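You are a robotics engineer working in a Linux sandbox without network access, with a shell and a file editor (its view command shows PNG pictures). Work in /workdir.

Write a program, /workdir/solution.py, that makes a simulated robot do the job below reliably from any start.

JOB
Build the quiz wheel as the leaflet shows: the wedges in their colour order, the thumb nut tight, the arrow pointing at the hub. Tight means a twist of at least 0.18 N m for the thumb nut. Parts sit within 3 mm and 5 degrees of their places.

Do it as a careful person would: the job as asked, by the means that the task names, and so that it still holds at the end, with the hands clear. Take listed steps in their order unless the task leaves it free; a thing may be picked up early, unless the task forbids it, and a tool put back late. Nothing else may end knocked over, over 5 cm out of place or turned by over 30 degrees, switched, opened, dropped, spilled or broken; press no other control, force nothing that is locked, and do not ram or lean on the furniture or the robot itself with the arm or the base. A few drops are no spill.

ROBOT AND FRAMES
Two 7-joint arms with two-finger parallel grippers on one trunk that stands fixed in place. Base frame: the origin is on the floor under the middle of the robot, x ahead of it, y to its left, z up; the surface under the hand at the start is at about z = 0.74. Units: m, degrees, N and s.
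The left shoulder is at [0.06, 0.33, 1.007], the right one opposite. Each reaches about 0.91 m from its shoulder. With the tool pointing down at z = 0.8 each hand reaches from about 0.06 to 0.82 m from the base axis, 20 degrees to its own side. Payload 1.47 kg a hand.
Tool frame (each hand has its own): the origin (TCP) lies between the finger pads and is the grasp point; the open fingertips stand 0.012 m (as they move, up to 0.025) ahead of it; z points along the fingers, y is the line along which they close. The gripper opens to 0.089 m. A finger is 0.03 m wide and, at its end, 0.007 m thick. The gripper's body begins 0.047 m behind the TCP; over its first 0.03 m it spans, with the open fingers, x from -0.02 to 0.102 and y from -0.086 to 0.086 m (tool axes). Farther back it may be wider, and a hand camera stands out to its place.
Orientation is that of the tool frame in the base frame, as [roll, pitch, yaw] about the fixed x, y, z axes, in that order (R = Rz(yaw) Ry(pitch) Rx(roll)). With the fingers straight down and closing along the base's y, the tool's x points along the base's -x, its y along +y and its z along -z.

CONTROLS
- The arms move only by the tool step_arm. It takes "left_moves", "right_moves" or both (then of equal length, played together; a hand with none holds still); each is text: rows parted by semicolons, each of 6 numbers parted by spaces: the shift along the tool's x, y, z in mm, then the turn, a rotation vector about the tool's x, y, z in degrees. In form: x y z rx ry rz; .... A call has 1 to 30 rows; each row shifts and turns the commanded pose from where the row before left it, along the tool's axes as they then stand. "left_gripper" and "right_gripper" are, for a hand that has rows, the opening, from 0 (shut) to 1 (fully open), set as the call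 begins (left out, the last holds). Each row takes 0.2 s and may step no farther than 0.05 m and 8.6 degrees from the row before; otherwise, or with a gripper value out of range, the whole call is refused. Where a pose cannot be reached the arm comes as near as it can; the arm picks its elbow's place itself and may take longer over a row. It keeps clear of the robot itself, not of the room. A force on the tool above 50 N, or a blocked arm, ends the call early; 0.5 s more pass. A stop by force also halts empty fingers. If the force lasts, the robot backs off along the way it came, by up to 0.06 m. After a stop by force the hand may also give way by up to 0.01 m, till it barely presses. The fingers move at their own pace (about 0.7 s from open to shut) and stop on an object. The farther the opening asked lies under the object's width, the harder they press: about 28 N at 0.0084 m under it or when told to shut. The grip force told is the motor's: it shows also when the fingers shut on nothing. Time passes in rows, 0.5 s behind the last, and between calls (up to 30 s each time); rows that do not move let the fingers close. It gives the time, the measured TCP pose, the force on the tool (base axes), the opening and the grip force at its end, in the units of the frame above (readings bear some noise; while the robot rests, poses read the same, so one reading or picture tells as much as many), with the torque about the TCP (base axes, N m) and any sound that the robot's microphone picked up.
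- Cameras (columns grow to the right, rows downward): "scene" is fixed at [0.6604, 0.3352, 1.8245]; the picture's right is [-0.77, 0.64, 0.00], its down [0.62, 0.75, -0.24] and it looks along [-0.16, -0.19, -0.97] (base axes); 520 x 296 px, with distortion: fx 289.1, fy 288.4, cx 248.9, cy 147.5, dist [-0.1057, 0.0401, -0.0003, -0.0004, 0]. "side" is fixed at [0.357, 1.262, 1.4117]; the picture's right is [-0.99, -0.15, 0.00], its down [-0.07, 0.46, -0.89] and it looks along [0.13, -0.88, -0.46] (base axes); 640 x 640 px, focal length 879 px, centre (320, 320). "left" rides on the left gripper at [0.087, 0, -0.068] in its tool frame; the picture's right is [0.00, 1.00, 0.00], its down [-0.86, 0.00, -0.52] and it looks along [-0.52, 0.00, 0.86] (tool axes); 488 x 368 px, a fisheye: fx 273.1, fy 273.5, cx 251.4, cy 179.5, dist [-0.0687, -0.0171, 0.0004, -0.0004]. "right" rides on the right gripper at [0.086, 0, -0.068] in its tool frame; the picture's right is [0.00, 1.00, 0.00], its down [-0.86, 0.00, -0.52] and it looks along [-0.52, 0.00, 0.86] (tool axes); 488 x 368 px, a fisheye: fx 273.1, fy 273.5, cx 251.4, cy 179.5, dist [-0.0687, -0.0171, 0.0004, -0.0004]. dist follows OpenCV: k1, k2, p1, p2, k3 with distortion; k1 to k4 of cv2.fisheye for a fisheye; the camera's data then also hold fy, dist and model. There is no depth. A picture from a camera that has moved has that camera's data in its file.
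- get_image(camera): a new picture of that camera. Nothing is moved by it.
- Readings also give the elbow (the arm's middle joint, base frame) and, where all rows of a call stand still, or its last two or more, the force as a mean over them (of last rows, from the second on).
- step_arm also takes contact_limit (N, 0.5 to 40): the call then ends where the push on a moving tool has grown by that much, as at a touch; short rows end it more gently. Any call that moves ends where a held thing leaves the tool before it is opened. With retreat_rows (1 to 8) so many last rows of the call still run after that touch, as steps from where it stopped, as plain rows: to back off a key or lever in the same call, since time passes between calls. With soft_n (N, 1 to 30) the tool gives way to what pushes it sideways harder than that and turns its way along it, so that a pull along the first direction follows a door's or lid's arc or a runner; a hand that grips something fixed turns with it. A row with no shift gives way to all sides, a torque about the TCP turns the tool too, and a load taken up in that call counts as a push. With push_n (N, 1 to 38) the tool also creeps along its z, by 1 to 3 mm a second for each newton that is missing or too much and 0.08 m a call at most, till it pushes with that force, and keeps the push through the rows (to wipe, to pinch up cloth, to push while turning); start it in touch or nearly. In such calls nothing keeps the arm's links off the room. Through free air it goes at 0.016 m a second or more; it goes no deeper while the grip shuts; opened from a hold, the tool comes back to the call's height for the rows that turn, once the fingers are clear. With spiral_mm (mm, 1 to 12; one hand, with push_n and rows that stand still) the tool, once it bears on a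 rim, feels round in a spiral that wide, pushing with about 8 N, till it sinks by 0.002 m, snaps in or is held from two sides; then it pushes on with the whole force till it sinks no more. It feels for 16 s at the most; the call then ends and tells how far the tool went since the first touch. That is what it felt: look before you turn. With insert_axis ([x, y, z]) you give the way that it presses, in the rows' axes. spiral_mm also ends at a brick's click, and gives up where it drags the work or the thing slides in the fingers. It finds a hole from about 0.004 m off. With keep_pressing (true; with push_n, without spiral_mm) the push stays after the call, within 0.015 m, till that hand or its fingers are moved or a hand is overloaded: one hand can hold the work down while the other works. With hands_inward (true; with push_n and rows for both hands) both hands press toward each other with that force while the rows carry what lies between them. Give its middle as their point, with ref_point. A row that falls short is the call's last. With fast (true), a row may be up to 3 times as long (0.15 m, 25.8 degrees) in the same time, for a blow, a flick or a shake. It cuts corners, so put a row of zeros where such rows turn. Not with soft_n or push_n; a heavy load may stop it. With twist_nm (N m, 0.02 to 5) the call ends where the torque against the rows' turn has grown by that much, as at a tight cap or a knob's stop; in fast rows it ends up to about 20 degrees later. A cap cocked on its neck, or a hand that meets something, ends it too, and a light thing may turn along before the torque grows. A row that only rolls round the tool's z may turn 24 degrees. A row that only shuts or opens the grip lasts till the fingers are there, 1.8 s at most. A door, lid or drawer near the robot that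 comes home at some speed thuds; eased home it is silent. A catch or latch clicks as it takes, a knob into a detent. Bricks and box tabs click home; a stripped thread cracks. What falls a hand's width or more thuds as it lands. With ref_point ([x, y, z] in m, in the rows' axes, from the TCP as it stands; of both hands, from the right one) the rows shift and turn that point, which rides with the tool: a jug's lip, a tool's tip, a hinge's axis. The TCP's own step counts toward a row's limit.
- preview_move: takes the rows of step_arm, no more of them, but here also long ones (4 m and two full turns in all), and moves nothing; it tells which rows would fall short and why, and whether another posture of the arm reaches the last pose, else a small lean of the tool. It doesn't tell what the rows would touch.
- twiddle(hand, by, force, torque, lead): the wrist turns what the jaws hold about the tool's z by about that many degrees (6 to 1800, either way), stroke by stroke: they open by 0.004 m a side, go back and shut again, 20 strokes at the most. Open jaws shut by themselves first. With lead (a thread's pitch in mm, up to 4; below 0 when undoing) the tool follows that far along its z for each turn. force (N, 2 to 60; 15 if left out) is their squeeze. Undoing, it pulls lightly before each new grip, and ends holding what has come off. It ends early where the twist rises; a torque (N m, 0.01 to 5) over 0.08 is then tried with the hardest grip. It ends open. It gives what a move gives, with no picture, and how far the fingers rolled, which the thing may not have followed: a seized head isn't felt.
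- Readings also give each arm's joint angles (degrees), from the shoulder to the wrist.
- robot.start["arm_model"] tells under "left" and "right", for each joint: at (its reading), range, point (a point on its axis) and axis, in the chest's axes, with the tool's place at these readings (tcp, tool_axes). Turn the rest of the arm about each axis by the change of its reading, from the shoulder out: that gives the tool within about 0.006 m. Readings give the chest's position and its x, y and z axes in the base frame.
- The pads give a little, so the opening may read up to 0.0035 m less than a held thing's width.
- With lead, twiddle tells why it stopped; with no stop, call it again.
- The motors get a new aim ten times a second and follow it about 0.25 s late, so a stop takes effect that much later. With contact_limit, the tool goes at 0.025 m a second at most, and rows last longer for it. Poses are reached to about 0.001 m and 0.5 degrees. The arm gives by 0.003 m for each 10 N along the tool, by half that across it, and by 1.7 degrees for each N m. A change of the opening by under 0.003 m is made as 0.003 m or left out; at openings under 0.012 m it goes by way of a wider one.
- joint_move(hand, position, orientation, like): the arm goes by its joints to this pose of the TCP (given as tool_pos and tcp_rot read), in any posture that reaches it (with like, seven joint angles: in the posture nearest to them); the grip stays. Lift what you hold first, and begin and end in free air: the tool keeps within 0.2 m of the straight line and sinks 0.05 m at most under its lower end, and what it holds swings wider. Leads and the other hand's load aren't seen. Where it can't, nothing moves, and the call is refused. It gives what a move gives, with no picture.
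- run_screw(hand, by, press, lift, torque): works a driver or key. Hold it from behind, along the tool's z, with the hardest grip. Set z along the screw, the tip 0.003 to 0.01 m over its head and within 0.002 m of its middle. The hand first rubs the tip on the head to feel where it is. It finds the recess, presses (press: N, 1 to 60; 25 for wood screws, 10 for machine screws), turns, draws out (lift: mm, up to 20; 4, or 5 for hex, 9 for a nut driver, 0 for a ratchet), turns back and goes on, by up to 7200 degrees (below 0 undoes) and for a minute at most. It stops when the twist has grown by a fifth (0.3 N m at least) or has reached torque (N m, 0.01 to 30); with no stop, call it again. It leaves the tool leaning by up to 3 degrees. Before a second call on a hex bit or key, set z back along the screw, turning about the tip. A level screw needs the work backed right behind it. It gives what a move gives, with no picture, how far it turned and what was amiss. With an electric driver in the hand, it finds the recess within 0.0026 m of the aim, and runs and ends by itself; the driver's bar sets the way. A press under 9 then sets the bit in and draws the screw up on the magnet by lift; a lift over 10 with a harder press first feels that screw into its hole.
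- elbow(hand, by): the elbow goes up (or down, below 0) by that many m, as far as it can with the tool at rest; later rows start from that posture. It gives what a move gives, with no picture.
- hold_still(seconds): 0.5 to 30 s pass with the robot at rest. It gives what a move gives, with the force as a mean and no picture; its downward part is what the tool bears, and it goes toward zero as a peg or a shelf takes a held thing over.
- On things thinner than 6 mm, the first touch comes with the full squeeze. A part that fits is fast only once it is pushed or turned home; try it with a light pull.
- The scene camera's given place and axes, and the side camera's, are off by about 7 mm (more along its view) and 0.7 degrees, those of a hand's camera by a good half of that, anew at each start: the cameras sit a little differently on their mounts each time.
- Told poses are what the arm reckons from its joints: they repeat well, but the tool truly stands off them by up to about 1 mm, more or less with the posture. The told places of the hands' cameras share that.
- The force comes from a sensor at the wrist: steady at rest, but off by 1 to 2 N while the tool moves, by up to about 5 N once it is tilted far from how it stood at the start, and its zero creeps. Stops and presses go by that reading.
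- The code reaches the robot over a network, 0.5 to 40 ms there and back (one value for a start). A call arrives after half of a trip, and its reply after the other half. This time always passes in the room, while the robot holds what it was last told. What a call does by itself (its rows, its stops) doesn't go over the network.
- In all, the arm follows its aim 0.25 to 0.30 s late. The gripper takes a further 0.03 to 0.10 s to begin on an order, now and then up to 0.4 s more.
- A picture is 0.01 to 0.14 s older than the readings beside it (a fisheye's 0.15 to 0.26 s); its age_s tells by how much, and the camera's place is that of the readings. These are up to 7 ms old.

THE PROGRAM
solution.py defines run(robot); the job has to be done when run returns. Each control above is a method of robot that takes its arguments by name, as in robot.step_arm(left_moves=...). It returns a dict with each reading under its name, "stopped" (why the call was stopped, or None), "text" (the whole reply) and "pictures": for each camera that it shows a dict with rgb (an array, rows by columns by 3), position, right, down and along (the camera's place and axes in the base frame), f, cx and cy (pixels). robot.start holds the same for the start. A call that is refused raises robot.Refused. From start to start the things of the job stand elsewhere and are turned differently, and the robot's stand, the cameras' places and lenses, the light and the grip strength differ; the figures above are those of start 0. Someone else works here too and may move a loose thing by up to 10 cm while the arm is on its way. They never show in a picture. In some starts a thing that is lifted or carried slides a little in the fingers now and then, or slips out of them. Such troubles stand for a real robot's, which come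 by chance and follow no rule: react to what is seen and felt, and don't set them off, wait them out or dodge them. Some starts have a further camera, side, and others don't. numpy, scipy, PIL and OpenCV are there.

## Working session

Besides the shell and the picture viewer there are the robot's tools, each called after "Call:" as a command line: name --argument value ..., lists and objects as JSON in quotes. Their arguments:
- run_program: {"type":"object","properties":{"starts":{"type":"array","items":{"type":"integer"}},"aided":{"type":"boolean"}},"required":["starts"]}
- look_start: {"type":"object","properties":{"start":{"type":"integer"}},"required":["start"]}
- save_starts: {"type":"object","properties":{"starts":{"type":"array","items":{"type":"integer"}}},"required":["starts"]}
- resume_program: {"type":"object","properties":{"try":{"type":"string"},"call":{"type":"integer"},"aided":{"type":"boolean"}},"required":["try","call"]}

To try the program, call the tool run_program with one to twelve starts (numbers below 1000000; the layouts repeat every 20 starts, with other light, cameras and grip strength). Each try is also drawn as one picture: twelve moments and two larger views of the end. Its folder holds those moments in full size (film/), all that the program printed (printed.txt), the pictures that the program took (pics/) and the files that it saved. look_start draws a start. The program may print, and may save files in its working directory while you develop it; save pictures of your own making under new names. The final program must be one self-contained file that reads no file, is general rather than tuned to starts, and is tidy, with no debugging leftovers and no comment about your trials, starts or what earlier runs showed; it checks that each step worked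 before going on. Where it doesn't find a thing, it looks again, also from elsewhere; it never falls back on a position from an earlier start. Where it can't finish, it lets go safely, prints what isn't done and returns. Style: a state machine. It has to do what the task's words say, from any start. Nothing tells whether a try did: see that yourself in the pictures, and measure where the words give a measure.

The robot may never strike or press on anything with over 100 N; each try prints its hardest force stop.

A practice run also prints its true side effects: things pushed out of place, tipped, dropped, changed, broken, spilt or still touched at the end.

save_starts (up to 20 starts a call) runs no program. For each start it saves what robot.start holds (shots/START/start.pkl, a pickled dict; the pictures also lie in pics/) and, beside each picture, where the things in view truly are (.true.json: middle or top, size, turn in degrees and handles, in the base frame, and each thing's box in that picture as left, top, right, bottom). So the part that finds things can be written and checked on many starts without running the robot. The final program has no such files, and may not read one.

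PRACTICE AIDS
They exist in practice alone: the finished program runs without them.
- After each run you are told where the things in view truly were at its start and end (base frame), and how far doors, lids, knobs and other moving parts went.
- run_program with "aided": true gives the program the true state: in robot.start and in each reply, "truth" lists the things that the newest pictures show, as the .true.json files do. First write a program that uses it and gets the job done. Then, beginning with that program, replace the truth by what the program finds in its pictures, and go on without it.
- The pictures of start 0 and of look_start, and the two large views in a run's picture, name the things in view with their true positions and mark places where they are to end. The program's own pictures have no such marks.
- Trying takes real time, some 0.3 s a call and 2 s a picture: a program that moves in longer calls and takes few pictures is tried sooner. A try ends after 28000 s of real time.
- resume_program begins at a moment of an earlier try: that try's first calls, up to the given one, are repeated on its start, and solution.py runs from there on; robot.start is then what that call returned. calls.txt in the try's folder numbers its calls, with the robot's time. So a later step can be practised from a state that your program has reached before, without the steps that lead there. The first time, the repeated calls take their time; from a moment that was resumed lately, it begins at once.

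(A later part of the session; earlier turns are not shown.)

```bash
cd /workdir && sed -n 110,150p runs/047_start220/calls.txt | cut -c1-100 | tr '\n' ';'; echo; ls runs/047_start220/pics | head -80 | tr '\n' ' '; cat src/i_skills.py
```

```text
110 208.7 s step_arm;111 212.2 s step_arm;112 213.3 s step_arm;113 214.5 s step_arm;114 215.4 s step_arm;115 218.2 s step_arm;116 219.2 s hold_still;117 219.2 s get_image;118 220.6 s step_arm;119 221.6 s hold_still;120 221.6 s get_image;121 223.2 s step_arm;122 225.6 s step_arm;123 226.6 s hold_still;124 226.6 s get_image;125 229.8 s step_arm;126 231.1 s step_arm;127 232.5 s step_arm;128 235.2 s step_arm;129 236.2 s step_arm;130 237.2 s hold_still;131 237.2 s get_image;132 238.4 s step_arm;133 239.4 s step_arm;134 240.3 s step_arm;135 243.8 s step_arm;136 244.9 s step_arm;137 247.5 s step_arm;138 248.9 s step_arm;139 249.8 s step_arm;140 250.8 s step_arm;141 252.1 s step_arm;142 253.1 s hold_still;143 253.1 s get_image;144 254.7 s step_arm;145 258.1 s step_arm;146 259.3 s step_arm;147 260.2 s step_arm;148 261.2 s step_arm;149 265.2 s step_arm;150 267.4 s step_arm;
000_left.json 000_left.png 000_right.json 000_right.png 000_scene.json 000_scene.png 000_side.json 000_side.png 007_right.json 007_right.png 017_right.json 017_right.png 021_right.json 021_right.png 025_right.json 025_right.png 028_right.json 028_right.png 032_right.json 032_right.png 035_right.json 035_right.png 040_left.json 040_left.png 051_left.json 051_left.png 055_left.json 055_left.png 058_left.json 058_left.png 062_left.json 062_left.png 066_left.json 066_left.png 069_left.json 069_left.png 075_right.json 075_right.png 081_right.json 081_right.png 087_right.json 087_right.png 099_left.json 099_left.png 104_right.json 104_right.png 107_right.json 107_right.png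 112_right.json 112_right.png 117_right.json 117_right.png 123_right.json 123_right.png 131_right.json 131_right.png 141_right.json 141_right.png 144_right.json 144_right.png 149_right.json 149_right.png 156_right.json 156_right.png 170_right.json 170_right.png 181_left.json 181_left.png 186_left.json 186_left.png 192_left.json 192_left.png 199_left.json 199_left.png 211_left.json 211_left.png 215_left.json 215_left.png 219_left.json 219_left.png 

# ---------------------------------------------------------------- looking

NEAR, FAR = 0.19, 0.36      # camera distances for a close look and for an overview
CLEAR = 0.8                 # the support that makes a second close look needless
HEADROOM = 0.10             # above the table, a hand and its load are clear of everything


class Observer:
    """Moves the hands about over the table and keeps the picture of it up to date."""

    def __init__(self, robot):
        self.rig = Rig(robot)
        self.left, self.right = Arm(self.rig, "left"), Arm(self.rig, "right")
        self.bench = Bench()
        self.parts = catalogue(self.bench)
        self.held = {self.left: None, self.right: None}
        self.search_rolls = itertools.cycle((0, 45, -45))
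        self.failed_grips = []

    def other(self, arm):
        return self.right if arm is self.left else self.left

    def check_hold(self, arm):
        held = self.held[arm]
        if held and arm.width < held.grip.width - 0.006:
            self.held[arm] = None
            self.bench.fallen[held.part] = np.r_[arm.tool.p[:2], self.bench.table]
            raise Setback(f"the {held.part.name} slipped out of the fingers")

    def raised(self, arm, pose, headroom=HEADROOM):
        """The pose lifted, if need be, till hand and load are so far above the table."""
        points, held = hand_shape(0.012, 0.06).corners(Pose()), self.held[arm]
        if held:
            points = np.vstack([points, held.part.shape.corners(held.pose)])
        return pose.shifted(Z * max(0, self.bench.table + headroom - pose(points)[:, 2].min()))

    def ascent(self, arm, clear):
        """The way up. A load is drawn in from the table's edges as it rises, if nothing tall is near."""
        held, bench = self.held[arm], self.bench
        if not held:
            return [clear]
        low = self.raised(arm, arm.aim, HEADROOM / 2)
        inside = Pose(np.clip(clear.p, bench.middle - [0.01, 0.35, 0], bench.middle + [1, 0.35, 1]), clear.R)
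        things = bench.obstacles(arm) + bench.lying()
        free = arm.posture(inside) is not None and all(
            crowding(shape, tool @ place, things, margin=0.005) < np.inf for tool in arm.line(low, inside, 0.02)
            for shape, place in ((held.grip.hand, Pose()), (held.part.shape, held.pose)))
        return [low, inside] if free else [clear]

    def travel(self, arm, goal, opening=None):
        """Rise, go across and come down gently to goal; an opening is set once the hand is up."""
        clear, over = self.raised(arm, arm.aim), self.raised(arm, goal)
        try:
            if clear.p[2] > arm.aim.p[2] + 0.002:
                arm.go(*self.ascent(arm, clear))
                self.check_hold(arm)
            arm.go(over, opening=opening)
            if over.p[2] > goal.p[2] and arm.feel(goal, force=6, step=0.005):
                raise Setback(f"something is in the {arm.hand} hand's way")
        finally:
            self.check_hold(arm)

    def rest_pose(self, arm):
        """Out of the other hand's way. A load waits low, and far from the table's edges."""
        place = self.bench.middle + 0.36 * arm.side * Y if self.held[arm] else [0.35, 0.44 * arm.side, 1.0]
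        return self.raised(arm, Pose(place, hand_axes(arm.bearing(place))))

    def rest(self, arm):
        if arm.aim.gap(self.rest_pose(arm))[0] > 0.02:
            self.travel(arm, self.rest_pose(arm))
        if arm.swivel > 45 and not self.held[arm]:
            arm.swing_to(self.rest_pose(arm))

    def arm_for(self, point):
        """The arm on that side of the table, with the other one out of its way."""
        arm = self.left if point[1] > 0 else self.right
        self.rest(self.other(arm))
        return arm

    def arm_at_base(self):
        return self.arm_for(self.bench.bases[self.right].p)

    def look_from(self, arm, spot, distance, roll=0.0, lean=20.0):
        self.travel(arm, arm.vantage(spot, distance, roll, lean),
                    None if self.held[arm] else FULL_OPENING)
        return arm.look()

    def look_twice(self, arm, spot, distance, roll=0.0):
        """Two views of a spot, from places side by side."""
        aside = along(arm.bearing(spot) + roll + 90) * (0.03 + 0.1 * distance)
        return [self.look_from(arm, spot + side * aside, distance, roll) for side in (-1, 1)]

    def search_base(self, arm):
        """A view that shows the base, and the base's pose."""
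        spots = [(0.48, 0.0), (0.40, 0.15), (0.40, -0.15), (0.60, 0.15), (0.60, -0.15)]
        for x, y in [base.p[:2] for base in self.bench.bases.values()][:1] + spots:
            view = self.look_from(arm, np.array([x, y, self.bench.table]), FAR)
            balance_colours(view)
            base = find_base(view, self.bench.table, self.bench.landmark())
            if base:
                return view, base
        raise Setback("the base is nowhere in view")

    def feel_top(self, arm, top, opening, force, roll=0.0):
        """Press with the fingertips where a top should be; gives how much higher it is."""
        tool = Pose(top + finger_tip(opening) * Z, hand_axes(arm.bearing(top) + roll))
        self.travel(arm, tool.shifted(0.035 * Z), opening)
        if arm.feel(tool.shifted(-0.012 * Z), step=0.003):
            arm.press_down(force)
        return arm.tool.p[2] - tool.p[2]

    def learn_base(self, arm):
        """Find the base, feel its height, and learn the camera's mount from several views of it."""
        view, base = self.search_base(arm)
        corners = base(np.c_[rectangle(-0.07, 0.07, -0.05, 0.05), np.zeros(4)])
        nearest = corners[np.argmin(flat_distance(corners, arm.shoulder))]
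        base = base.shifted(self.feel_top(arm, nearest, 0, 3) * Z)
        middle = base(np.r_[BASE_OUTLINE.mean(0), 0])
        views = [view] + [self.look_from(arm, middle, 0.26, roll * arm.side, lean)
                          for roll, lean in ((-110, -5), (0, 0), (60, 40), (110, 0))]
        base, support = calibrate(arm.camera, views, BASE, base)
        if support < 0.88 or any(base.gap(other)[0] > 0.005 or base.gap(other)[1] > 1.5
                                 for other in self.bench.bases.values()):
            raise Setback("the views of the base do not agree")
        self.bench.bases[arm], self.bench.table = base, base.p[2] - BASE_HEIGHT

    def load_of(self, arm):
        held = self.held[arm]
        return [(held.part.shape, arm.tool @ held.pose)] if held else []

    def follow_base(self, arm, view, sure):
        """Bring the base's pose up to date from a view that shows enough of it."""
        on_it = [thing for thing in self.bench.assembly(arm) if thing[0] is not DISH]
        fit = track(self.bench.landmark(), [self.bench.bases[arm]], view, level(0.003, 0.0001, 2),
                    on_it + self.load_of(arm))
        if fit.count > 25:
            if fit.support < sure:
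                raise Setback("the base is not where it was")
            self.bench.move_base(arm, fit.pose)

    def follow_wheel(self, arm, view):
        """See from above how the dish has spun, and where in it each wedge now lies. A wedge
        that is not in its place any more counts as loose again, unless a fallen part may hide it."""
        bench, base = self.bench, self.bench.bases[arm]
        patch = np.array([[x, y, WEDGE_HEIGHT] for x in (0.015, 0.038) for y in (-0.02, -0.01, 0.01, 0.02)])

        def agreement(number, place):
            return view.sample(f"faint {WEDGE_ORDER[number]}", view.project((base @ place)(patch))).mean()

        spun = max((Pose(R=turn(Z, yaw)) for yaw in range(-180, 180, 3)), key=lambda spun: sum(
            agreement(number, spun @ place) for number, place in bench.wheel.items()) - abs(spun.yaw) / 200)
        bench.wheel = {number: spun @ place for number, place in bench.wheel.items()}
        for number, place in list(bench.wheel.items()):
            del bench.wheel[number]
            fit = track(laid_wedge(number), [base @ place], view, level(0.002, 0.0001, 3), bench.assembly(arm))
            seen = (base.inverse() @ fit.pose).levelled()
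            if fit.support > 0.5 and flat_distance(seen(-KNOB_RADIUS * X), np.zeros(3)) < 0.005:
                bench.wheel[number] = seen
            elif bench.fallen or fit.support <= 0.5 and agreement(number, place) > 0.8:
                bench.wheel[number] = place
            else:
                bench.loose[self.parts[f"{WEDGE_ORDER[number]} wedge"]].insert(0, fit.pose)

    def look_at_base(self, arm):
        """A view from above, by which the base is brought up to date even if it was moved."""
        view = self.look_from(arm, self.bench.bases[arm].p, 0.24)
        try:
            self.follow_base(arm, view, 0.65 if self.bench.fallen else 0.75)
        except Setback:
            self.bench.move_base(arm, self.search_base(arm)[1])
            view = self.look_from(arm, self.bench.bases[arm].p, 0.24)
            self.follow_base(arm, view, 0.6)
        self.follow_wheel(arm, view)
        return view

    def note_parts(self, arm, views, parts):
        """Enter where two views show these parts, newcomers first, and strike them where they
        no longer do."""
        for part in parts:
            known = self.bench.loose.get(part, [])
            found = [fit.pose for fit in part.find(views)
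                     if not self.bench.is_built(arm, part, fit.pose)][:3]
            found.sort(key=lambda new: any(flat_distance(pose.p, new.p) < 0.01 for pose in known))
            unseen = [pose for pose in known
                      if not all(view.sees(pose.p[None], 40)[0] for view in views)
                      and all(flat_distance(pose.p, new.p) > 0.03 for new in found)]
            self.bench.loose[part] = found + unseen

    def overlook(self, spot, parts, roll=0.0):
        arm = self.arm_for(spot)
        views = self.look_twice(arm, spot, FAR, roll * arm.side)
        board = arm is self.right and find_board(views, self.bench.table)
        if board and board.p[1] < self.bench.middle[1]:
            self.bench.board = board
        self.note_parts(arm, views, parts)

    def search_spots(self, side):
        """Places to look over, beginning beside the base on the given side."""
        offsets = [(-0.06, 0.29), (-0.10, 0.12), (-0.12, 0.44), (0.08, 0.42), (0.08, 0.1), (-0.06, -0.2)]
        return [self.bench.middle + [dx, side * dy, 0] for dx, dy in offsets]

    def review(self, views, shape, found):
        """Correct or strike what was noted around a part that close views have just shown."""
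        for part, poses in self.bench.loose.items():
            for pose in [pose for pose in poses if flat_distance(pose.p, found.p) < 0.12]:
                if flat_distance(pose.p, found.p) < 0.02:
                    poses.remove(pose)
                    continue
                fit = fit_shape(part.shape, pose, views, loose(0.01, 10), (12, 8, 5, 3, 2, 2),
                                self.bench.holder() + [(shape, found)])
                if fit.count > 40:
                    pose.p, pose.R = fit.pose.p, fit.pose.R
                    if fit.support < part.sure - 0.1 or flat_distance(pose.p, found.p) < 0.02:
                        poses.remove(pose)
                elif flat_distance(pose.p, found.p) < 0.05:
                    poses.remove(pose)

    def look_closely(self, part, hint):
        """The arm for a part near the hint, and the part's pose; None if it is not there.
        The hand looks again, from other sides, till the whole part shows clearly."""
        arm, misses, good_views = self.arm_for(hint.p), 0, []
        for roll in (0, 60, -60, 0):
            spot = part.shape.corners(hint).mean(0)
            spot[2] = np.clip(spot[2], self.bench.table + 0.015, self.bench.table + 0.06)
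            views = self.look_twice(arm, spot, NEAR + 0.07 * (part.shape is DISH), roll * arm.side)
            fits = [fit for fit in part.find(views) if not self.bench.is_built(arm, part, fit.pose)]
            misses += not fits
            if misses == 2:
                break
            if not fits:
                continue
            fit = min(fits, key=lambda fit: flat_distance(fit.pose.p, hint.p) - 0.4 * fit.support)
            corners, hint = part.shape.corners(fit.pose), fit.pose
            if (flat_distance(corners.mean(0), spot) > 0.04
                    or any(view.sees(corners).mean() < 0.85 for view in views)):
                continue
            good_views = good_views[-2:] + views
            if len(good_views) > 2 and fit.support < CLEAR:
                around = self.bench.holder() + [(part.shape, other.pose) for other in fits if other is not fit]
                fit = fit_shape(part.shape, hint, good_views, loose(0.003, 6), (4, 3, 2, 2), around)
            if fit.support > (CLEAR if len(good_views) == 2 else part.sure):
                pose = self.bench.grounded(part.shape, fit.pose)
                self.review(views, part.shape, pose)
                self.bench.loose[part].insert(0, pose)
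                return arm, pose
        return None

    def locate(self, part):
        """Look closely where the part fell or was seen; failing that, search the table for it."""
        roll = next(self.search_rolls)
        for spot in [self.bench.fallen.get(part)] + self.search_spots(1 if part.is_wedge else -1):
            if spot is not None:
                self.overlook(spot, [part], roll)
            while self.bench.loose.get(part):
                found = self.look_closely(part, self.bench.loose[part].pop(0))
                if found:
                    return found
        part.sure = max(0.55, part.sure - 0.06)
        raise Setback(f"the {part.name} is nowhere in view")


# ---------------------------------------------------------------- taking and putting

class Worker(Observer):
    """Takes parts, passes them from hand to hand and puts them in place."""

    def placing(self, arm, grip, in_hand, places):
        """The easiest of the part's possible places, given relative to the base, and its cost."""
        base, back = self.bench.bases[arm], in_hand.inverse()

        def further(place):
            tool = base @ place @ back
            return cramp(arm, tool, 0.06 * Z) + crowding(grip.hand, tool, self.bench.fixtures())

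        return cheapest([(strain(arm, base @ place @ back), place) for place in places], further, 6)

    def passing(self, giver, grip, in_hand, seconds):
        """Where to hold a part up, and which of the (cost, grip) pairs the other hand then
        uses. The hands meet in a V, well inside the table's edge."""
        taker, giving = self.other(giver), in_hand.inverse()
        options = []
        for cost, second in seconds:
            facing = max(0, -giving.R[:, 2] @ second.tool.R[:, 2])      # level hands need more height
            spot = np.r_[max(0.42, self.bench.middle[0]), 0.1 * giver.side,
                         self.bench.table + 0.18 + 0.05 * facing]
            cost += crowding(second.hand, second.tool, [(grip.hand, giving)], margin=0.004)
            across, up = unit(np.array([[1, -1], [-1, -1]]) @ [giving.R[:, 2], second.tool.R[:, 2]])
            for yaw, tilt in itertools.product(range(-45, 46, 15), range(-30, 31, 10)):
                axes = turn(Z, 90 * taker.side + yaw) @ turn(Y, tilt) @ [across, np.cross(up, across), up]
                pose = Pose(spot - axes @ second.tool.p, axes)
                options.append((cost + (yaw / 45) ** 2 + strain(giver, pose @ giving)
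                                + strain(taker, pose @ second.tool), (pose, second)))

        def further(option):
            cost = 0.0
            for arm, tool in ((taker, option[0] @ option[1].tool), (giver, option[0] @ giving)):
                if cost < np.inf:
                    cost += cramp(arm, tool, -0.08 * tool.R[:, 2])
            return cost

        return cheapest(options, further, 8)

    def plan_grip(self, arm, part, pose, sequel):
        """The best grip on a part; sequel(grip) is the cost of what follows with that grip. Where
        the parts noted around it leave no way, the fingers will have to feel whether they are there."""
        def further(obstacles, grip):
            tool = pose @ grip.tool
            cost = crowding(grip.hand, tool, obstacles)
            if cost < np.inf:
                cost += np.inf if grip.fouls(part.shape) else cramp(arm, tool, 0.08 * Z)
            if cost == np.inf:
                return cost
            failures = sum(np.linalg.norm(tool.p - other.p) < 0.01 and abs(tool.R[:, 1] @ other.R[:, 1]) > 0.9
                           for other in self.failed_grips)
            return cost + 4 * failures + sequel(grip)

        options = [(grip.cost + strain(arm, pose @ grip.tool), grip) for grip in part.grips
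                   if (pose.R @ grip.tool.R)[2, 2] < -0.5]
        for around in (self.bench.lying(skip=pose), []):
            grip, _ = cheapest(options, functools.partial(further, self.bench.obstacles(arm) + around))
            if grip:
                return grip
        raise Setback(f"there is no way to grip the {part.name} as it lies")

    def take(self, arm, part, pose, grip, others):
        """Grip a part, after a last look at it from just behind the grip."""
        self.travel(arm, pose @ grip.tool @ Pose(-0.035 * Z), grip.opening)
        fit = fit_shape(part.shape, pose, [arm.look()], [0.002, 0.002, 0.0005, 1, 1, 3], (5, 3, 2, 2),
                        others)
        if fit.count > 25 and fit.support < 0.45:
            raise Setback(f"the {part.name} is not where it was")
        tool = fit.pose @ grip.tool
        touched = arm.feel(tool @ Pose(2 * grip.sink * Z), step=0.003)
        short = -(tool.inverse() @ arm.tool).p[2]
        if touched and short > 0.003:
            raise Setback(f"something is in the fingers' way at the {part.name}")
        arm.set_opening(0)
        if abs(arm.width - grip.width) > 0.0045:
            arm.set_opening(grip.opening)
            raise Setback(f"the fingers missed the {part.name}")
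        self.held[arm] = held = Held(part, grip, pose)
        off = (arm.tool.inverse() @ tool).p
        held.pose = held.pose.shifted(off * [1, 0, not grip.sink])

    def fetch(self, part, sequel):
        """The arm that holds the part, after finding and taking it if none does."""
        for arm, held in self.held.items():
            if held and held.part is part:
                self.rest(self.other(arm))
                return arm
        arm, pose = self.locate(part)
        grip = self.plan_grip(arm, part, pose, functools.partial(sequel, arm))
        self.failed_grips.append(pose @ grip.tool)
        self.take(arm, part, pose, grip, self.bench.holder() + self.bench.lying(skip=pose))
        self.failed_grips.pop()
        self.bench.fallen.pop(part, None)
        self.bench.loose[part].remove(pose)
        if not part.is_wedge:       # there is only one, so other sightings of it were false
            self.bench.loose[part].clear()
        return arm

    def fetch_for(self, part, places, regrip_cost=np.inf):
        """The arm that holds the part by a grip for one of the places. A part that cannot be
        taken so is passed to the other hand, or, where that costs more, moved for a new grip."""
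        @functools.lru_cache(maxsize=None)
        def placing_cost(arm, grip):
            return self.placing(arm, grip, grip.in_hand, places)[1] if grip.kind == "placing" else np.inf

        def seconds(giver):
            return sorted(((grip.cost + placing_cost(self.other(giver), grip), grip) for grip in part.grips),
                          key=lambda pair: pair[0])[:4]

        def sequel(arm, grip, in_hand=None):
            if grip.kind == "passing":
                return min(self.passing(arm, grip, in_hand or grip.in_hand, seconds(arm))[1], regrip_cost)
            return min(placing_cost(arm, grip), regrip_cost)

        arm = self.fetch(part, sequel)
        held = self.held[arm]
        if sequel(arm, held.grip, held.pose) == regrip_cost:
            self.set_down(arm)
            raise Setback(f"the {part.name} had to be moved before it can be gripped well")
        return self.pass_over(arm, seconds(arm)) if held.grip.kind == "passing" else arm

    def pass_over(self, giver, seconds):
        """Hand the held part to the other hand, which takes it by one of the given grips."""
        taker, held = self.other(giver), self.held[giver]
        plan, _ = self.passing(giver, held.grip, held.pose, seconds)
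        if plan is None:
            raise Setback(f"the {held.part.name} cannot be passed as it is held")
        pose, grip = plan
        planned = held.pose
        self.travel(giver, pose @ planned.inverse())
        self.travel(taker, pose @ grip.tool @ Pose(-0.08 * Z), grip.opening)
        if not self.measure_held(giver, taker.look()) or planned.gap(held.pose)[1] > 8:
            raise Setback(f"the {held.part.name} has shifted in the fingers")
        self.take(taker, held.part, giver.tool @ held.pose, grip, held.fingers(giver.tool))
        self.held[taker].origin = None
        self.let_go(giver, 0.08)
        self.rest(giver)
        return taker

    def measure_held(self, arm, view):
        """See, with either hand's camera, how the part really sits in the fingers; it may have
        slid, twisted or swung between the pads. Tells whether it showed well enough."""
        self.check_hold(arm)
        held, tool = self.held[arm], arm.tool
        pads = tool @ Pose((finger_tip(held.grip.width) - 0.008) * Z)
        place = pads.inverse() @ tool @ held.pose
        slide = 0.002 if held.part.shape is ARROW else 0.001
        if view.camera is arm.camera:
            shape, aside, twist, swing, fingers = held.part.as_held, 0.0003, 0.4, 12, []
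        else:
            shape, aside, twist, swing, fingers = held.part.shape, slide, 4, 60, held.fingers(tool)
        guesses = [pads @ Pose(R=turn(Y, angle)) for angle in sorted(range(-swing, swing + 1, 12), key=abs)]
        fit = track(Group([(shape, place)]), guesses, view, [slide, aside, slide, twist, 2, 3], fingers, tool.R)
        shows = fit.count > 45 and fit.support > 0.5
        if shows:
            held.pose = tool.inverse() @ fit.pose @ place
        return shows

    def tool_for(self, arm, place, rise=0.0):
        """The tool pose that holds the part so far above a place on the base."""
        return (self.bench.bases[arm] @ place).shifted(rise * Z) @ self.held[arm].pose.inverse()

    def held_place(self, arm):
        return self.bench.bases[arm].inverse() @ arm.tool @ self.held[arm].pose

    def hover(self, arm, place, rise):
        """Carry the part over its place, and look at both."""
        self.travel(arm, self.tool_for(arm, place, rise))
        view = arm.look()
        self.measure_held(arm, view)
        self.follow_base(arm, view, 0.4)

    def aim_at(self, arm, places, height):
        """Bring the held part to just above that height, over the easiest of its places."""
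        held = self.held[arm]
        place, _ = self.placing(arm, held.grip, held.pose, places)
        if place is None:
            raise Setback(f"the place for the {held.part.name} is out of reach")
        self.hover(arm, place, height - place.p[2] + 0.015)
        arm.settle(self.tool_for(arm, place, height - place.p[2] + 0.004))
        return place

    def lower(self, arm, place, force):
        """Lower the held part toward its place till it bears; gives its height over the base."""
        arm.feel(arm.aim.shifted((place.p[2] - 0.003 - self.held_place(arm).p[2]) * Z), force=force)
        self.check_hold(arm)
        return self.held_place(arm).p[2]

    def join(self, arm, places, top, rim):
        """Lower the held part from that top height into its place, round the axle or in the socket.
        If it stays caught on a rim under a push, feel round for the hole."""
        place = self.aim_at(arm, places, top)
        for _ in range(2):
            if self.lower(arm, place, 5) < rim - 0.006:
                return
            arm.press_down(8)
            if self.held_place(arm).p[2] > rim - 0.003:
                arm.press_down(10, spiral_mm=5)
        if self.lower(arm, place, 5) > rim - 0.006:
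            raise Setback(f"the {self.held[arm].part.name} does not go into its place")

    def let_go(self, arm, back=0.02):
        arm.set_opening(self.held[arm].grip.opening)
        self.held[arm] = None
        arm.go(arm.aim @ Pose(-back * Z))

    def free_spot(self, arm):
        """A spot near the middle of the board on this arm's side, away from the parts on it."""
        middle = self.search_spots(arm.side)[0] + BOARD_HEIGHT * Z
        spots = [middle + [x, y, 0] for x, y in itertools.product((0, 0.05, 0.1, -0.05), (0, 0.05, 0.1, -0.05))]
        return max(spots, key=lambda spot: min(
            [0.11] + [flat_distance(spot, pose.p) for _, pose in self.bench.lying()]))

    def set_down(self, arm):
        """Lay the held part down gently where it was taken from. One that was passed goes to a
        free spot, and so does the arrow, with its foot away from the arm."""
        held = self.held[arm]
        pose, shape = held.origin, held.part.shape
        if pose is None or shape is ARROW:
            spot, middle = self.free_spot(arm), (shape.cloud.min(0) + shape.cloud.max(0)) / 2 * Z
            poses = [Pose(spot, hand_axes(yaw) @ held.pose.R) @ Pose(-middle) for yaw in range(0, 360, 20)]
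            pose = min(poses, key=lambda pose: 3 * strain(arm, pose @ held.pose.inverse())
                       + pose.R[:, 2] @ along(arm.bearing(spot)))
            pose = pose.shifted((spot[2] - shape.corners(pose)[:, 2].min()) * Z)
        tool = pose @ held.pose.inverse()
        self.travel(arm, self.raised(arm, tool))
        arm.feel(tool.shifted(-0.03 * Z), step=0.004)
        self.check_hold(arm)
        self.bench.loose[held.part].insert(0, arm.tool @ held.pose)
        self.let_go(arm)
```

```bash
cd /workdir && cat src/h_bench.py
```

```text
# ---------------------------------------------------------------- what is on the table

class Part:
    """A kind of part: its shape, its finder, the support that a close look has to give it,
    and the ways to grip it."""

    def __init__(self, name, shape, find, sure, grips):
        self.name, self.shape, self.find, self.sure, self.grips = name, shape, find, sure, grips
        self.is_wedge = shape in WEDGES.values()
        if self.is_wedge:       # its flanks take on the tint of its neighbours in the dish
            tinted = {"red": "reddish", "yellow": "yellowish"}
            self.as_held = shape.using("outline", colour=tinted.get(shape.colour))
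        else:                   # the rings' edges are bevelled
            self.as_held = shape.using("all", trim=0.0004 * (shape in (COLLAR, DISC, NUT)))


class Held:
    """The part in a hand, with its pose in the tool frame and the pose it was taken from."""

    def __init__(self, part, grip, origin):
        self.part, self.grip, self.pose, self.origin = part, grip, grip.in_hand, origin

    def fingers(self, tool):
        """The hand, as something that hides the part from the other hand's camera."""
        return [(hand_shape(self.grip.width, self.grip.width), tool)]


class Bench:
    """What is known about the table. Each arm keeps its own pose of the base, as the two
    reckon their places a little differently; assembled parts are kept relative to it."""

    SLAB = Shape([Prism(rectangle(-1, 1, -1, 1), -0.3, 0, step=9)], None, None)

    def __init__(self):
        self.table, self.middle, self.board = 0.74, None, None
        self.bases = {}     # arm: the base's pose
        self.loose = {}     # part: the poses in which such parts lie about
        self.fallen = {}    # part: the spot over which it left the fingers
        self.built = {}     # part: its place on the base
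        self.wheel = {}     # number in the colour order: that wedge's place on the base

    def move_base(self, arm, pose):
        move = (pose @ self.bases[arm].inverse()).levelled()
        move.p[2] = 0
        self.bases = {each: (move @ base).levelled() for each, base in self.bases.items()}

    def assembly(self, arm):
        placed = ([(part.shape, place) for part, place in self.built.items()]
                  + [(wedge(number), place) for number, place in self.wheel.items()])
        return [(shape, self.bases[arm] @ place) for shape, place in placed]

    def landmark(self):
        """The base, with the dish if that is on it."""
        dish = [(DISH.using("top"), place) for part, place in self.built.items() if part.shape is DISH]
        return Group([(BASE.using("all"), Pose())] + dish)

    def slot(self, number):
        """The place for a wedge: the free arc is shared among those that are still to come."""
        angle = 45 * (number + 1)
        if self.wheel:
            back = next(k for k in range(1, 9) if (number - k) % 8 in self.wheel)
            ahead = next(k for k in range(1, 9) if (number + k) % 8 in self.wheel)
            first, last = (heading(self.wheel[k % 8](0.02 * X)) for k in (number - back, number + ahead))
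            angle = first + back * (45 + wrap(last - first - 45 * (back + ahead)) / (back + ahead))
        return Pose(R=turn(Z, angle)) @ Pose([KNOB_RADIUS, 0, COLLAR_HEIGHT + DISH_FLOOR])

    def holder(self):
        return [(HOLDER, self.board @ HOLDER_PLACE)] if self.board else []

    def lying(self, skip=None):
        return [(part.shape, pose) for part, poses in self.loose.items()
                for pose in poses if pose is not skip]

    def fixtures(self):
        """The table, and the leaflet that leans back just behind the middle of the work."""
        return [(self.SLAB, Pose(self.table * Z)), (LEAFLET, Pose(self.middle + 0.17 * X, turn(Y, -59)))]

    def obstacles(self, arm):
        things = self.fixtures() + [(BASE, self.bases[arm])]
        if self.board:
            things += [(BOARD, self.board), (PEGS, self.board)] + self.holder()
        return things + self.assembly(arm)

    def grounded(self, shape, pose):
        """The pose, raised a little if it would have the part sunk in the table or the board."""
        ground = self.fixtures()[:1] + [(BOARD, self.board)] * bool(self.board)
        for rise in np.arange(0, 0.0031, 0.0005):
            if all(clearance(shape, pose.shifted(rise * Z), *thing) > -0.0005 for thing in ground):
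                return pose.shifted(rise * Z)
        return pose

    def is_built(self, arm, part, pose):
        return any(shape is part.shape and np.linalg.norm(where.p - pose.p) < 0.012
                   for shape, where in self.assembly(arm))


def catalogue(bench):
    """The parts by name."""
    def rings(shape):
        return lambda views: find_rings(views, bench.table, shape)

    def wedges(colour):
        return lambda views: find_wedges(views, bench.table, WEDGES[colour])

    def arrow(views):
        return find_arrow(views, bench.table,
                          bench.holder() + [thing for thing in bench.lying() if thing[0] is NUT])

    def dish(views):
        return find_dish(views, bench.table)

    parts = [Part("collar", COLLAR, rings(COLLAR), 0.65, round_grips(0.030, (0.002, 0.005), 48)),
             Part("dish", DISH, dish, 0.7, round_grips(0.040, (0.012,))),
             Part("disc", DISC, rings(DISC), 0.55, round_grips(0.046, (0.0016, 0.004), 36)),
             Part("nut", NUT, rings(NUT), 0.7, round_grips(0.0315, (0.005, 0.008))),
             Part("arrow", ARROW, arrow, 0.72, head_grips() + post_grips() + moving_grips())]
    parts += [Part(f"{colour} wedge", WEDGES[colour], wedges(colour), 0.72, knob_grips() + end_grips())
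              for colour in WEDGES]
    return {part.name: part for part in parts}
```

```bash
cd /workdir && python3 - <<'E'
from PIL import Image, ImageDraw
import os
d='runs/047_start220/pics/'
names=['107_right','112_right','117_right','123_right','131_right','141_right','144_right','149_right','156_right']
W,H=488,368
im=Image.new('RGB',(W*3,H*3))
for i,n in enumerate(names):
    p=Image.open(d+n+'.png').convert('RGB'); ImageDraw.Draw(p).text((5,5),n,fill=(255,255,0))
    im.paste(p,((i%3)*W,(i//3)*H))
os.makedirs('v',exist_ok=True); im.save('v/c220.png')
E
cat sm.py; cat tr.sh; cat dev_hook.py; cat dev_run.py; cat mkres.py; cat snap.py
```

```text
# sm.py RUNPREFIX : short summary of traces
import sys,glob,re
for run in sorted(glob.glob('runs/%s*'%sys.argv[1]),key=lambda r:int(r.split('start')[1])):
    try: L=open(run+'/trace.txt').read().replace('array','').replace('np.float64','').split('\n')
    except: continue
    out=[]; st=''; ov=0; lc=0
    for l in L:
        if l.startswith('STATE'): st=l.split()[1][:3]
        elif l.startswith('SETBACK'): out.append('!%s:%s'%(st,' '.join(l.split()[2:])[:46]))
        elif 'spiral_mm' in l: out.append('spiral@'+st)
        elif l.startswith('  feel_top'): out.append('%s%s'%(st,l.split()[-1]))
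        elif 'fit check' in l: out.append('chk '+' '.join(l.split()[3:]).replace('moved ',''))
        elif "'contact_limit': 3.5" in l: out.append('pull:'+('Y' if 'touch' in l else 'N'))
        elif 'twist_nm' in l: out.append('T'+re.search(r'T \[.*?, .*?, (.*?)\]',l).group(1))
        elif 'fingers rolled' in l: out.append('r'+re.search(r'rolled: (-?\d+)',l).group(1))
        elif l.startswith('  overlook'): ov+=1
        elif l.startswith('  look_closely') and 'None' in l: lc+=1
        elif 'Traceback' in l: out.append('CRASH')
        elif l.startswith('  measure_held'):
            m=re.findall(r'\[(.*?)\]',l); v=[float(x) for x in m[0].split(',')]; a=[float(x) for x in m[-1].split(',')]
            if max(map(abs,v))>3 or max(map(abs,a))>5: out.append('slid@%s%s%s'%(st,v,a))
        elif 'fit measure_held' in l and float(l.split()[4])<0.55 and int(l.split()[5][1:])>45: out.append('lo@%s%s'%(l.split()[2],l.split()[4]))
    print(run[5:],'ov%d lc%d'%(ov,lc),' '.join(out)[:900])
#!/bin/sh
# tr.sh run [from pattern]
cat runs/$1/trace.txt | sed 's/array//g; s/np.float64//g' | sed -n "/${2:-look_closely}/,\$p" | awk '/look #/{split($2,a,"#"); n=a[2]; next} {print (n!=""?"#" n:"") $0; n=""}' | grep -v "^  File\|^    [a-z~^]\|^Traceback\|^      *[~^]" | cut -c1-${3:-230}


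import pickle as _pk, time as _time, traceback as _tb
np.set_printoptions(precision=2,suppress=True,linewidth=200)
_VERB=0; _LOG=[]; _TAG=['']; _TXT=[]; _N=[0]
def _say(*a): _TXT.append(' '.join(str(x) for x in a))
def _mm(p): return np.round(np.array(p)*1000,1)
def _ps(p): return '%s yaw %.1f tilt %.1f'%(_mm(p.p),p.yaw,p.tilt) if p is not None else None
def _dev_look(self):
    self.rig.call("hold_still", seconds=0.5)
    r=self.rig.robot.get_image(camera=self.hand); _N[0]+=1
    _LOG.append((_TAG[0],self.hand,r,{k:v for k,v in self.rig.reading.items() if k not in('text','truth')},self.camera.error.copy(),self.camera.gain.copy()))
    v=View(r["pictures"][self.hand], self.camera, self.tool, self.width); v.index=len(_LOG)-1
    _say('   look #%d'%v.index,self.hand)
    return v
Arm.look=_dev_look
_call=Rig.call
def _dev_call(self,control,**a):
    s=_call(self,control,**a); _N[0]+=1; r=self.reading
    special=s or control not in('step_arm','hold_still') or any(k in a for k in('push_n','twist_nm')) or a.get('contact_limit',6)!=6
    if special:
        h=a.get('hand') or ('left' if 'left_moves' in a else 'right')
        _say('   call',_N[0],control,h,{k:v for k,v in a.items() if not k.endswith('moves') and k not in('insert_axis','like','position','orientation','hand')},'->',s.replace('the force on the tool changed by as much as was asked','touch').split('; the commanded')[0].replace('stopped in ','').replace(' hand)',')'),_mm(r[h+'_tool_pos']),'F',r[h+'_force'],'T',r[h+'_ft_torque'],'w',r[h+'_grip_width'],'t',r['time_s'])
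        extra=[l for l in r['text'].split('\n') if l and not l.startswith(('left_','right_','left joints','right joints','chest','time_s','truth','stopped'))]
        if extra and (control=='twiddle' or 'push_n' in a or s): _say('      text:',' / '.join(extra)[:400])
    return s
Rig.call=_dev_call
_fit=fit_shape
_SH0={id(BASE):'base',id(COLLAR):'collar',id(DISC):'disc',id(NUT):'nut',id(DISH):'dish',id(ARROW):'arrow',**{id(v):k for k,v in WEDGES.items()}}
_FITS=[]
_SH={id(s.prisms):_SH0[id(s)] for s in (BASE,COLLAR,DISC,NUT,DISH,ARROW,*WEDGES.values())}
def _nm(s): return _SH.get(id(s.prisms)) if isinstance(s,Shape) else 'group%d'%len(s.members)
def fit_shape(shape,guess,views,*a,**k):
    f=_fit(shape,guess,views,*a,**k)
    import sys as _s
    who=_s._getframe(1).f_code.co_name
    if not who.startswith(('find_','<','track')):
        d=guess.inverse()@f.pose
        if who=='fit_built': who=_s._getframe(2).f_code.co_name
        if who not in('follow_wheel','review') or f.support<0.75: _say('   fit',who,_nm(shape),'sup %.2f n%d'%(f.support,f.count),'moved',_mm(f.pose.p-guess.p),np.degrees(spin_of(f.pose.R@guess.R.T)).round(1))
        for m,p in shape.members: _FITS.append((who,_SH.get(id(m.prisms)),[v.index for v in views],(guess@p).p,(guess@p).R,(f.pose@p).p,(f.pose@p).R,m.edges))
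    return f
_track=track
def track(shape,guesses,view,*a,**k):
    import sys as _s
    f=_track(shape,guesses,view,*a,**k); who=_s._getframe(1).f_code.co_name; guess=guesses[0]
    if who!='follow_wheel' or f.support<0.75: _say('   fit',who,_nm(shape) if who!='measure_held' else _SH[id(shape.members[0][0].prisms)],'sup %.2f n%d'%(f.support,f.count),'moved',_mm(f.pose.p-guess.p),np.degrees(spin_of(f.pose.R@guess.R.T)).round(1))
    for m,p in shape.members: _FITS.append((who,_SH.get(id(m.prisms)),[view.index],(guess@p).p,(guess@p).R,(f.pose@p).p,(f.pose@p).R,m.edges))
    return f
_follow=Arm.follow
def _dev_follow(self,poses,*a,**k):
    s=_follow(self,poses,*a,**k)
    if s==FELL_SHORT:
        r=self.rig.reading; _say('   SHORT call',_N[0],self.hand,len(poses),'from',_ps(poses[0]),'goal',_ps(poses[-1]),'at',_ps(self.tool),'joints',r[self.hand+'_joint angles'],'F',r[self.hand+'_force'],' / '.join(l for l in r['text'].split('\n') if l and not l.startswith(('left_','right_','left joints','right joints','chest','time_s','truth','stopped')))[:300])
    return s
Arm.follow=_dev_follow
_cal=calibrate
def calibrate(camera,*a):
    r=_cal(camera,*a); _say('   calibrate sup %.2f'%r[1],_mm(camera.error)); return r
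def _wrap(cls,name,show=None):
    f=getattr(cls,name)
    def g(self,*a,**k):
        t=_time.process_time(); _TAG[0]=name
        try: r=f(self,*a,**k)
        except Setback as e: _say(' ',name,'SETBACK',e); raise
        if name!='follow_wheel' or self.bench.wheel: _say(' ',name,'call',_N[0],'cpu %.1f'%(_time.process_time()-t),show(self,r,*a) if show else '')
        return r
    setattr(cls,name,g)
_wrap(Observer,'learn_base',lambda s,r,a:(a.hand,_ps(s.bench.bases[a])))
_wrap(Observer,'overlook',lambda s,r,spot,parts,*a:(_mm(spot).round(),_ps(s.bench.board),{p.name:[_mm(x.p).round() for x in s.bench.loose[p]] for p in parts}))
_wrap(Observer,'look_closely',lambda s,r,p,*a:(p.name,r and _ps(r[1])))
_wrap(Worker,'plan_grip',lambda s,g,a,p,pose,q:(g.kind,'cost %.1f lean %.0f roll %.0f open %.0f'%(g.cost,180-(pose@g.tool).tilt,a.roll(pose@g.tool),g.opening*1000),'twist %.0f'%Pose(R=g.tool.R@g.in_hand.R).yaw,'tips',_mm(g.tool(finger_tip(g.width)*Z))))
_wrap(Worker,'take',lambda s,r,a,p,pose,g,*x:(p.name,a.width,_mm(s.held[a].pose.p-g.in_hand.p)))
def _hp(s,r,a,v):
    h=s.held[a]; n=h.grip.in_hand; _FITS.append(('held',_SH[id(h.part.shape.prisms)],[v.index],(a.tool@n).p,(a.tool@n).R,(a.tool@h.pose).p,(a.tool@h.pose).R,'all'))
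    return _mm(h.pose.p-n.p),np.degrees(spin_of(h.pose.R@n.R.T)).round(1),a.width
_wrap(Worker,'measure_held',_hp)
_wrap(Observer,'follow_wheel',lambda s,r,*a:{k:'%.1f/%.1f'%(wrap(heading(p(0.02*X))-45*(k+1)),wrap(p.yaw-heading(p.p))) for k,p in sorted(s.bench.wheel.items())})
_wrap(Observer,'feel_top',lambda s,r,*a:_mm(r))
_so=Arm.set_opening
def _set_opening(self,o):
    _so(self,o)
    if o==0: _say('   shut',self.width,_mm(self.tool.p),'F',self.read('force'),'T',self.read('ft_torque'))
Arm.set_opening=_set_opening
_lg=Worker.let_go
def _let_go(self,arm,*a):
    _say('  let_go',self.held[arm].part.name,_ps(self.held_place(arm)),'F',arm.read('force'),'call',_N[0]); _lg(self,arm,*a)
Worker.let_go=_let_go
_SNAP={}
def _pp(p): return None if p is None else (p.p.tolist(),p.R.tolist())
def _snap(j,state):
    b=j.bench
    _SNAP[_N[0]]=dict(fallen={k.name:v.tolist() for k,v in b.fallen.items()},state=state,table=float(b.table),middle=None if b.middle is None else b.middle.tolist(),board=_pp(b.board),bases={a.hand:_pp(p) for a,p in b.bases.items()},loose={k.name:[_pp(p) for p in v] for k,v in b.loose.items()},built=[(k.name,_pp(p)) for k,p in b.built.items()]+[(k,_pp(p)) for k,p in b.wheel.items()],
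      arms={a.hand:(a.camera.error.tolist(),a.camera.gain.tolist(),_pp(a.aim),h and (h.part.name,h.part.grips.index(h.grip),_pp(h.pose),_pp(h.origin))) for a,h in j.held.items()},start={k:v for k,v in _START[0].items() if k in('arm_model','chest position','chest axes')},n=_N[0])
_START=[None]
def _restore(robot,s):
    for k,v in s['start'].items(): robot.start[k]=v
    _START[0]=robot.start; j=Job(robot); b=j.bench; P=lambda q:q and Pose(*q); _N[0]=s['n']
    b.fallen={j.parts[k]:np.array(v) for k,v in s.get('fallen',{}).items()}
    b.table=s['table']; b.middle=np.array(s['middle']); b.board=P(s['board']); b.bases={getattr(j,h):P(p) for h,p in s['bases'].items()}
    b.loose={j.parts[k]:[P(p) for p in v] for k,v in s['loose'].items()}; b.built={j.parts[k]:P(p) for k,p in s['built'] if k in('collar','dish','disc','nut','arrow')}; b.wheel={(k if isinstance(k,int) else i-2):P(p) for i,(k,p) in enumerate(s['built']) if k not in('collar','dish','disc','nut','arrow')}
    for h,(e,g,aim,held) in s['arms'].items():
        a=getattr(j,h); a.camera.error=np.array(e); a.camera.gain=np.array(g); a.aim=P(aim); a.samples=3
        if held:
            p=j.parts[held[0]]; j.held[a]=Held(p,p.grips[held[1]],P(held[3])); j.held[a].pose=P(held[2])
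    return j
def _state(name):
    f=getattr(Job,name.lower())
    def g(self):
        _snap(self,name); _say('STATE',name,'call',_N[0],'t',self.rig.reading['time_s'])
        try: return f(self)
        except Setback as e: _say('SETBACK',name,e); raise
    setattr(Job,name.lower(),g)
for _s in State:
    if _s is not State.DONE: _state(_s.name)
def _dump():
    _pk.dump(_LOG,open('log.pkl','wb')); _pk.dump(_FITS,open('fits.pkl','wb')); _pk.dump(_SNAP,open('snap.pkl','wb')); open('trace.txt','w').write('\n'.join(_TXT)+'\n')


def run(robot):
    _START[0]=robot.start
    try:
        Job(robot).work()
    except Exception as e:
        _say(_tb.format_exc()); print(repr(e))
    finally:
        _dump()
# mkres.py RUN CALL [extra dev file] : build solution.py that resumes there
import sys,pickle,os
s=pickle.load(open(f'runs/{sys.argv[1]}/snap.pkl','rb'))[int(sys.argv[2])]
open('dev_resume.py','w').write(f'''

_S={s!r}
def run(robot):
    try:
        j=_restore(robot,_S)
        globals().get('_experiment',lambda j:j.work(State[_S['state']]))(j)
    except Exception as e:
        _say(_tb.format_exc()); print(repr(e))
    finally:
        _dump()
''')
os.system('./build.sh dev_hook.py dev_resume.py '+' '.join(sys.argv[3:])+' && python3 -c "import solution"')
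print(s['state'])
exec(open('/workdir/off.py').read())
def snapjob(run,call=None,state=None):
    S=pickle.load(open(f'/workdir/runs/{run}/snap.pkl','rb'))
    if call is None: call=max(k for k in S if state in (None,S[k]['state']))
    s=S[call]; n=int(run.split('start')[1].split('_')[0])
    class R: start=pickle.load(open(f'/workdir/shots/{n%20}/start.pkl','rb'))
    for k,v in s['start'].items(): R.start[k]=v
    j=Job(R); b=j.bench; P=lambda q:q and Pose(*q)
    b.table=s['table']; b.middle=np.array(s['middle']); b.board=P(s['board']); b.bases={getattr(j,h):P(p) for h,p in s['bases'].items()}
    b.loose={j.parts[k]:[P(p) for p in v] for k,v in s['loose'].items()}; b.built={j.parts[k]:P(p) for k,p in s['built'] if k in('collar','dish','disc','nut','arrow')}; b.wheel={(k if isinstance(k,int) else i-2):P(p) for i,(k,p) in enumerate(s['built']) if k not in('collar','dish','disc','nut','arrow')}
    for h,(e,g,aim,held) in s['arms'].items():
        a=getattr(j,h); a.camera.error=np.array(e); a.camera.gain=np.array(g); a.aim=P(aim)
        if held:
            p=j.parts[held[0]]; j.held[a]=Held(p,p.grips[held[1]],P(held[3])); j.held[a].pose=P(held[2])
    return j
```

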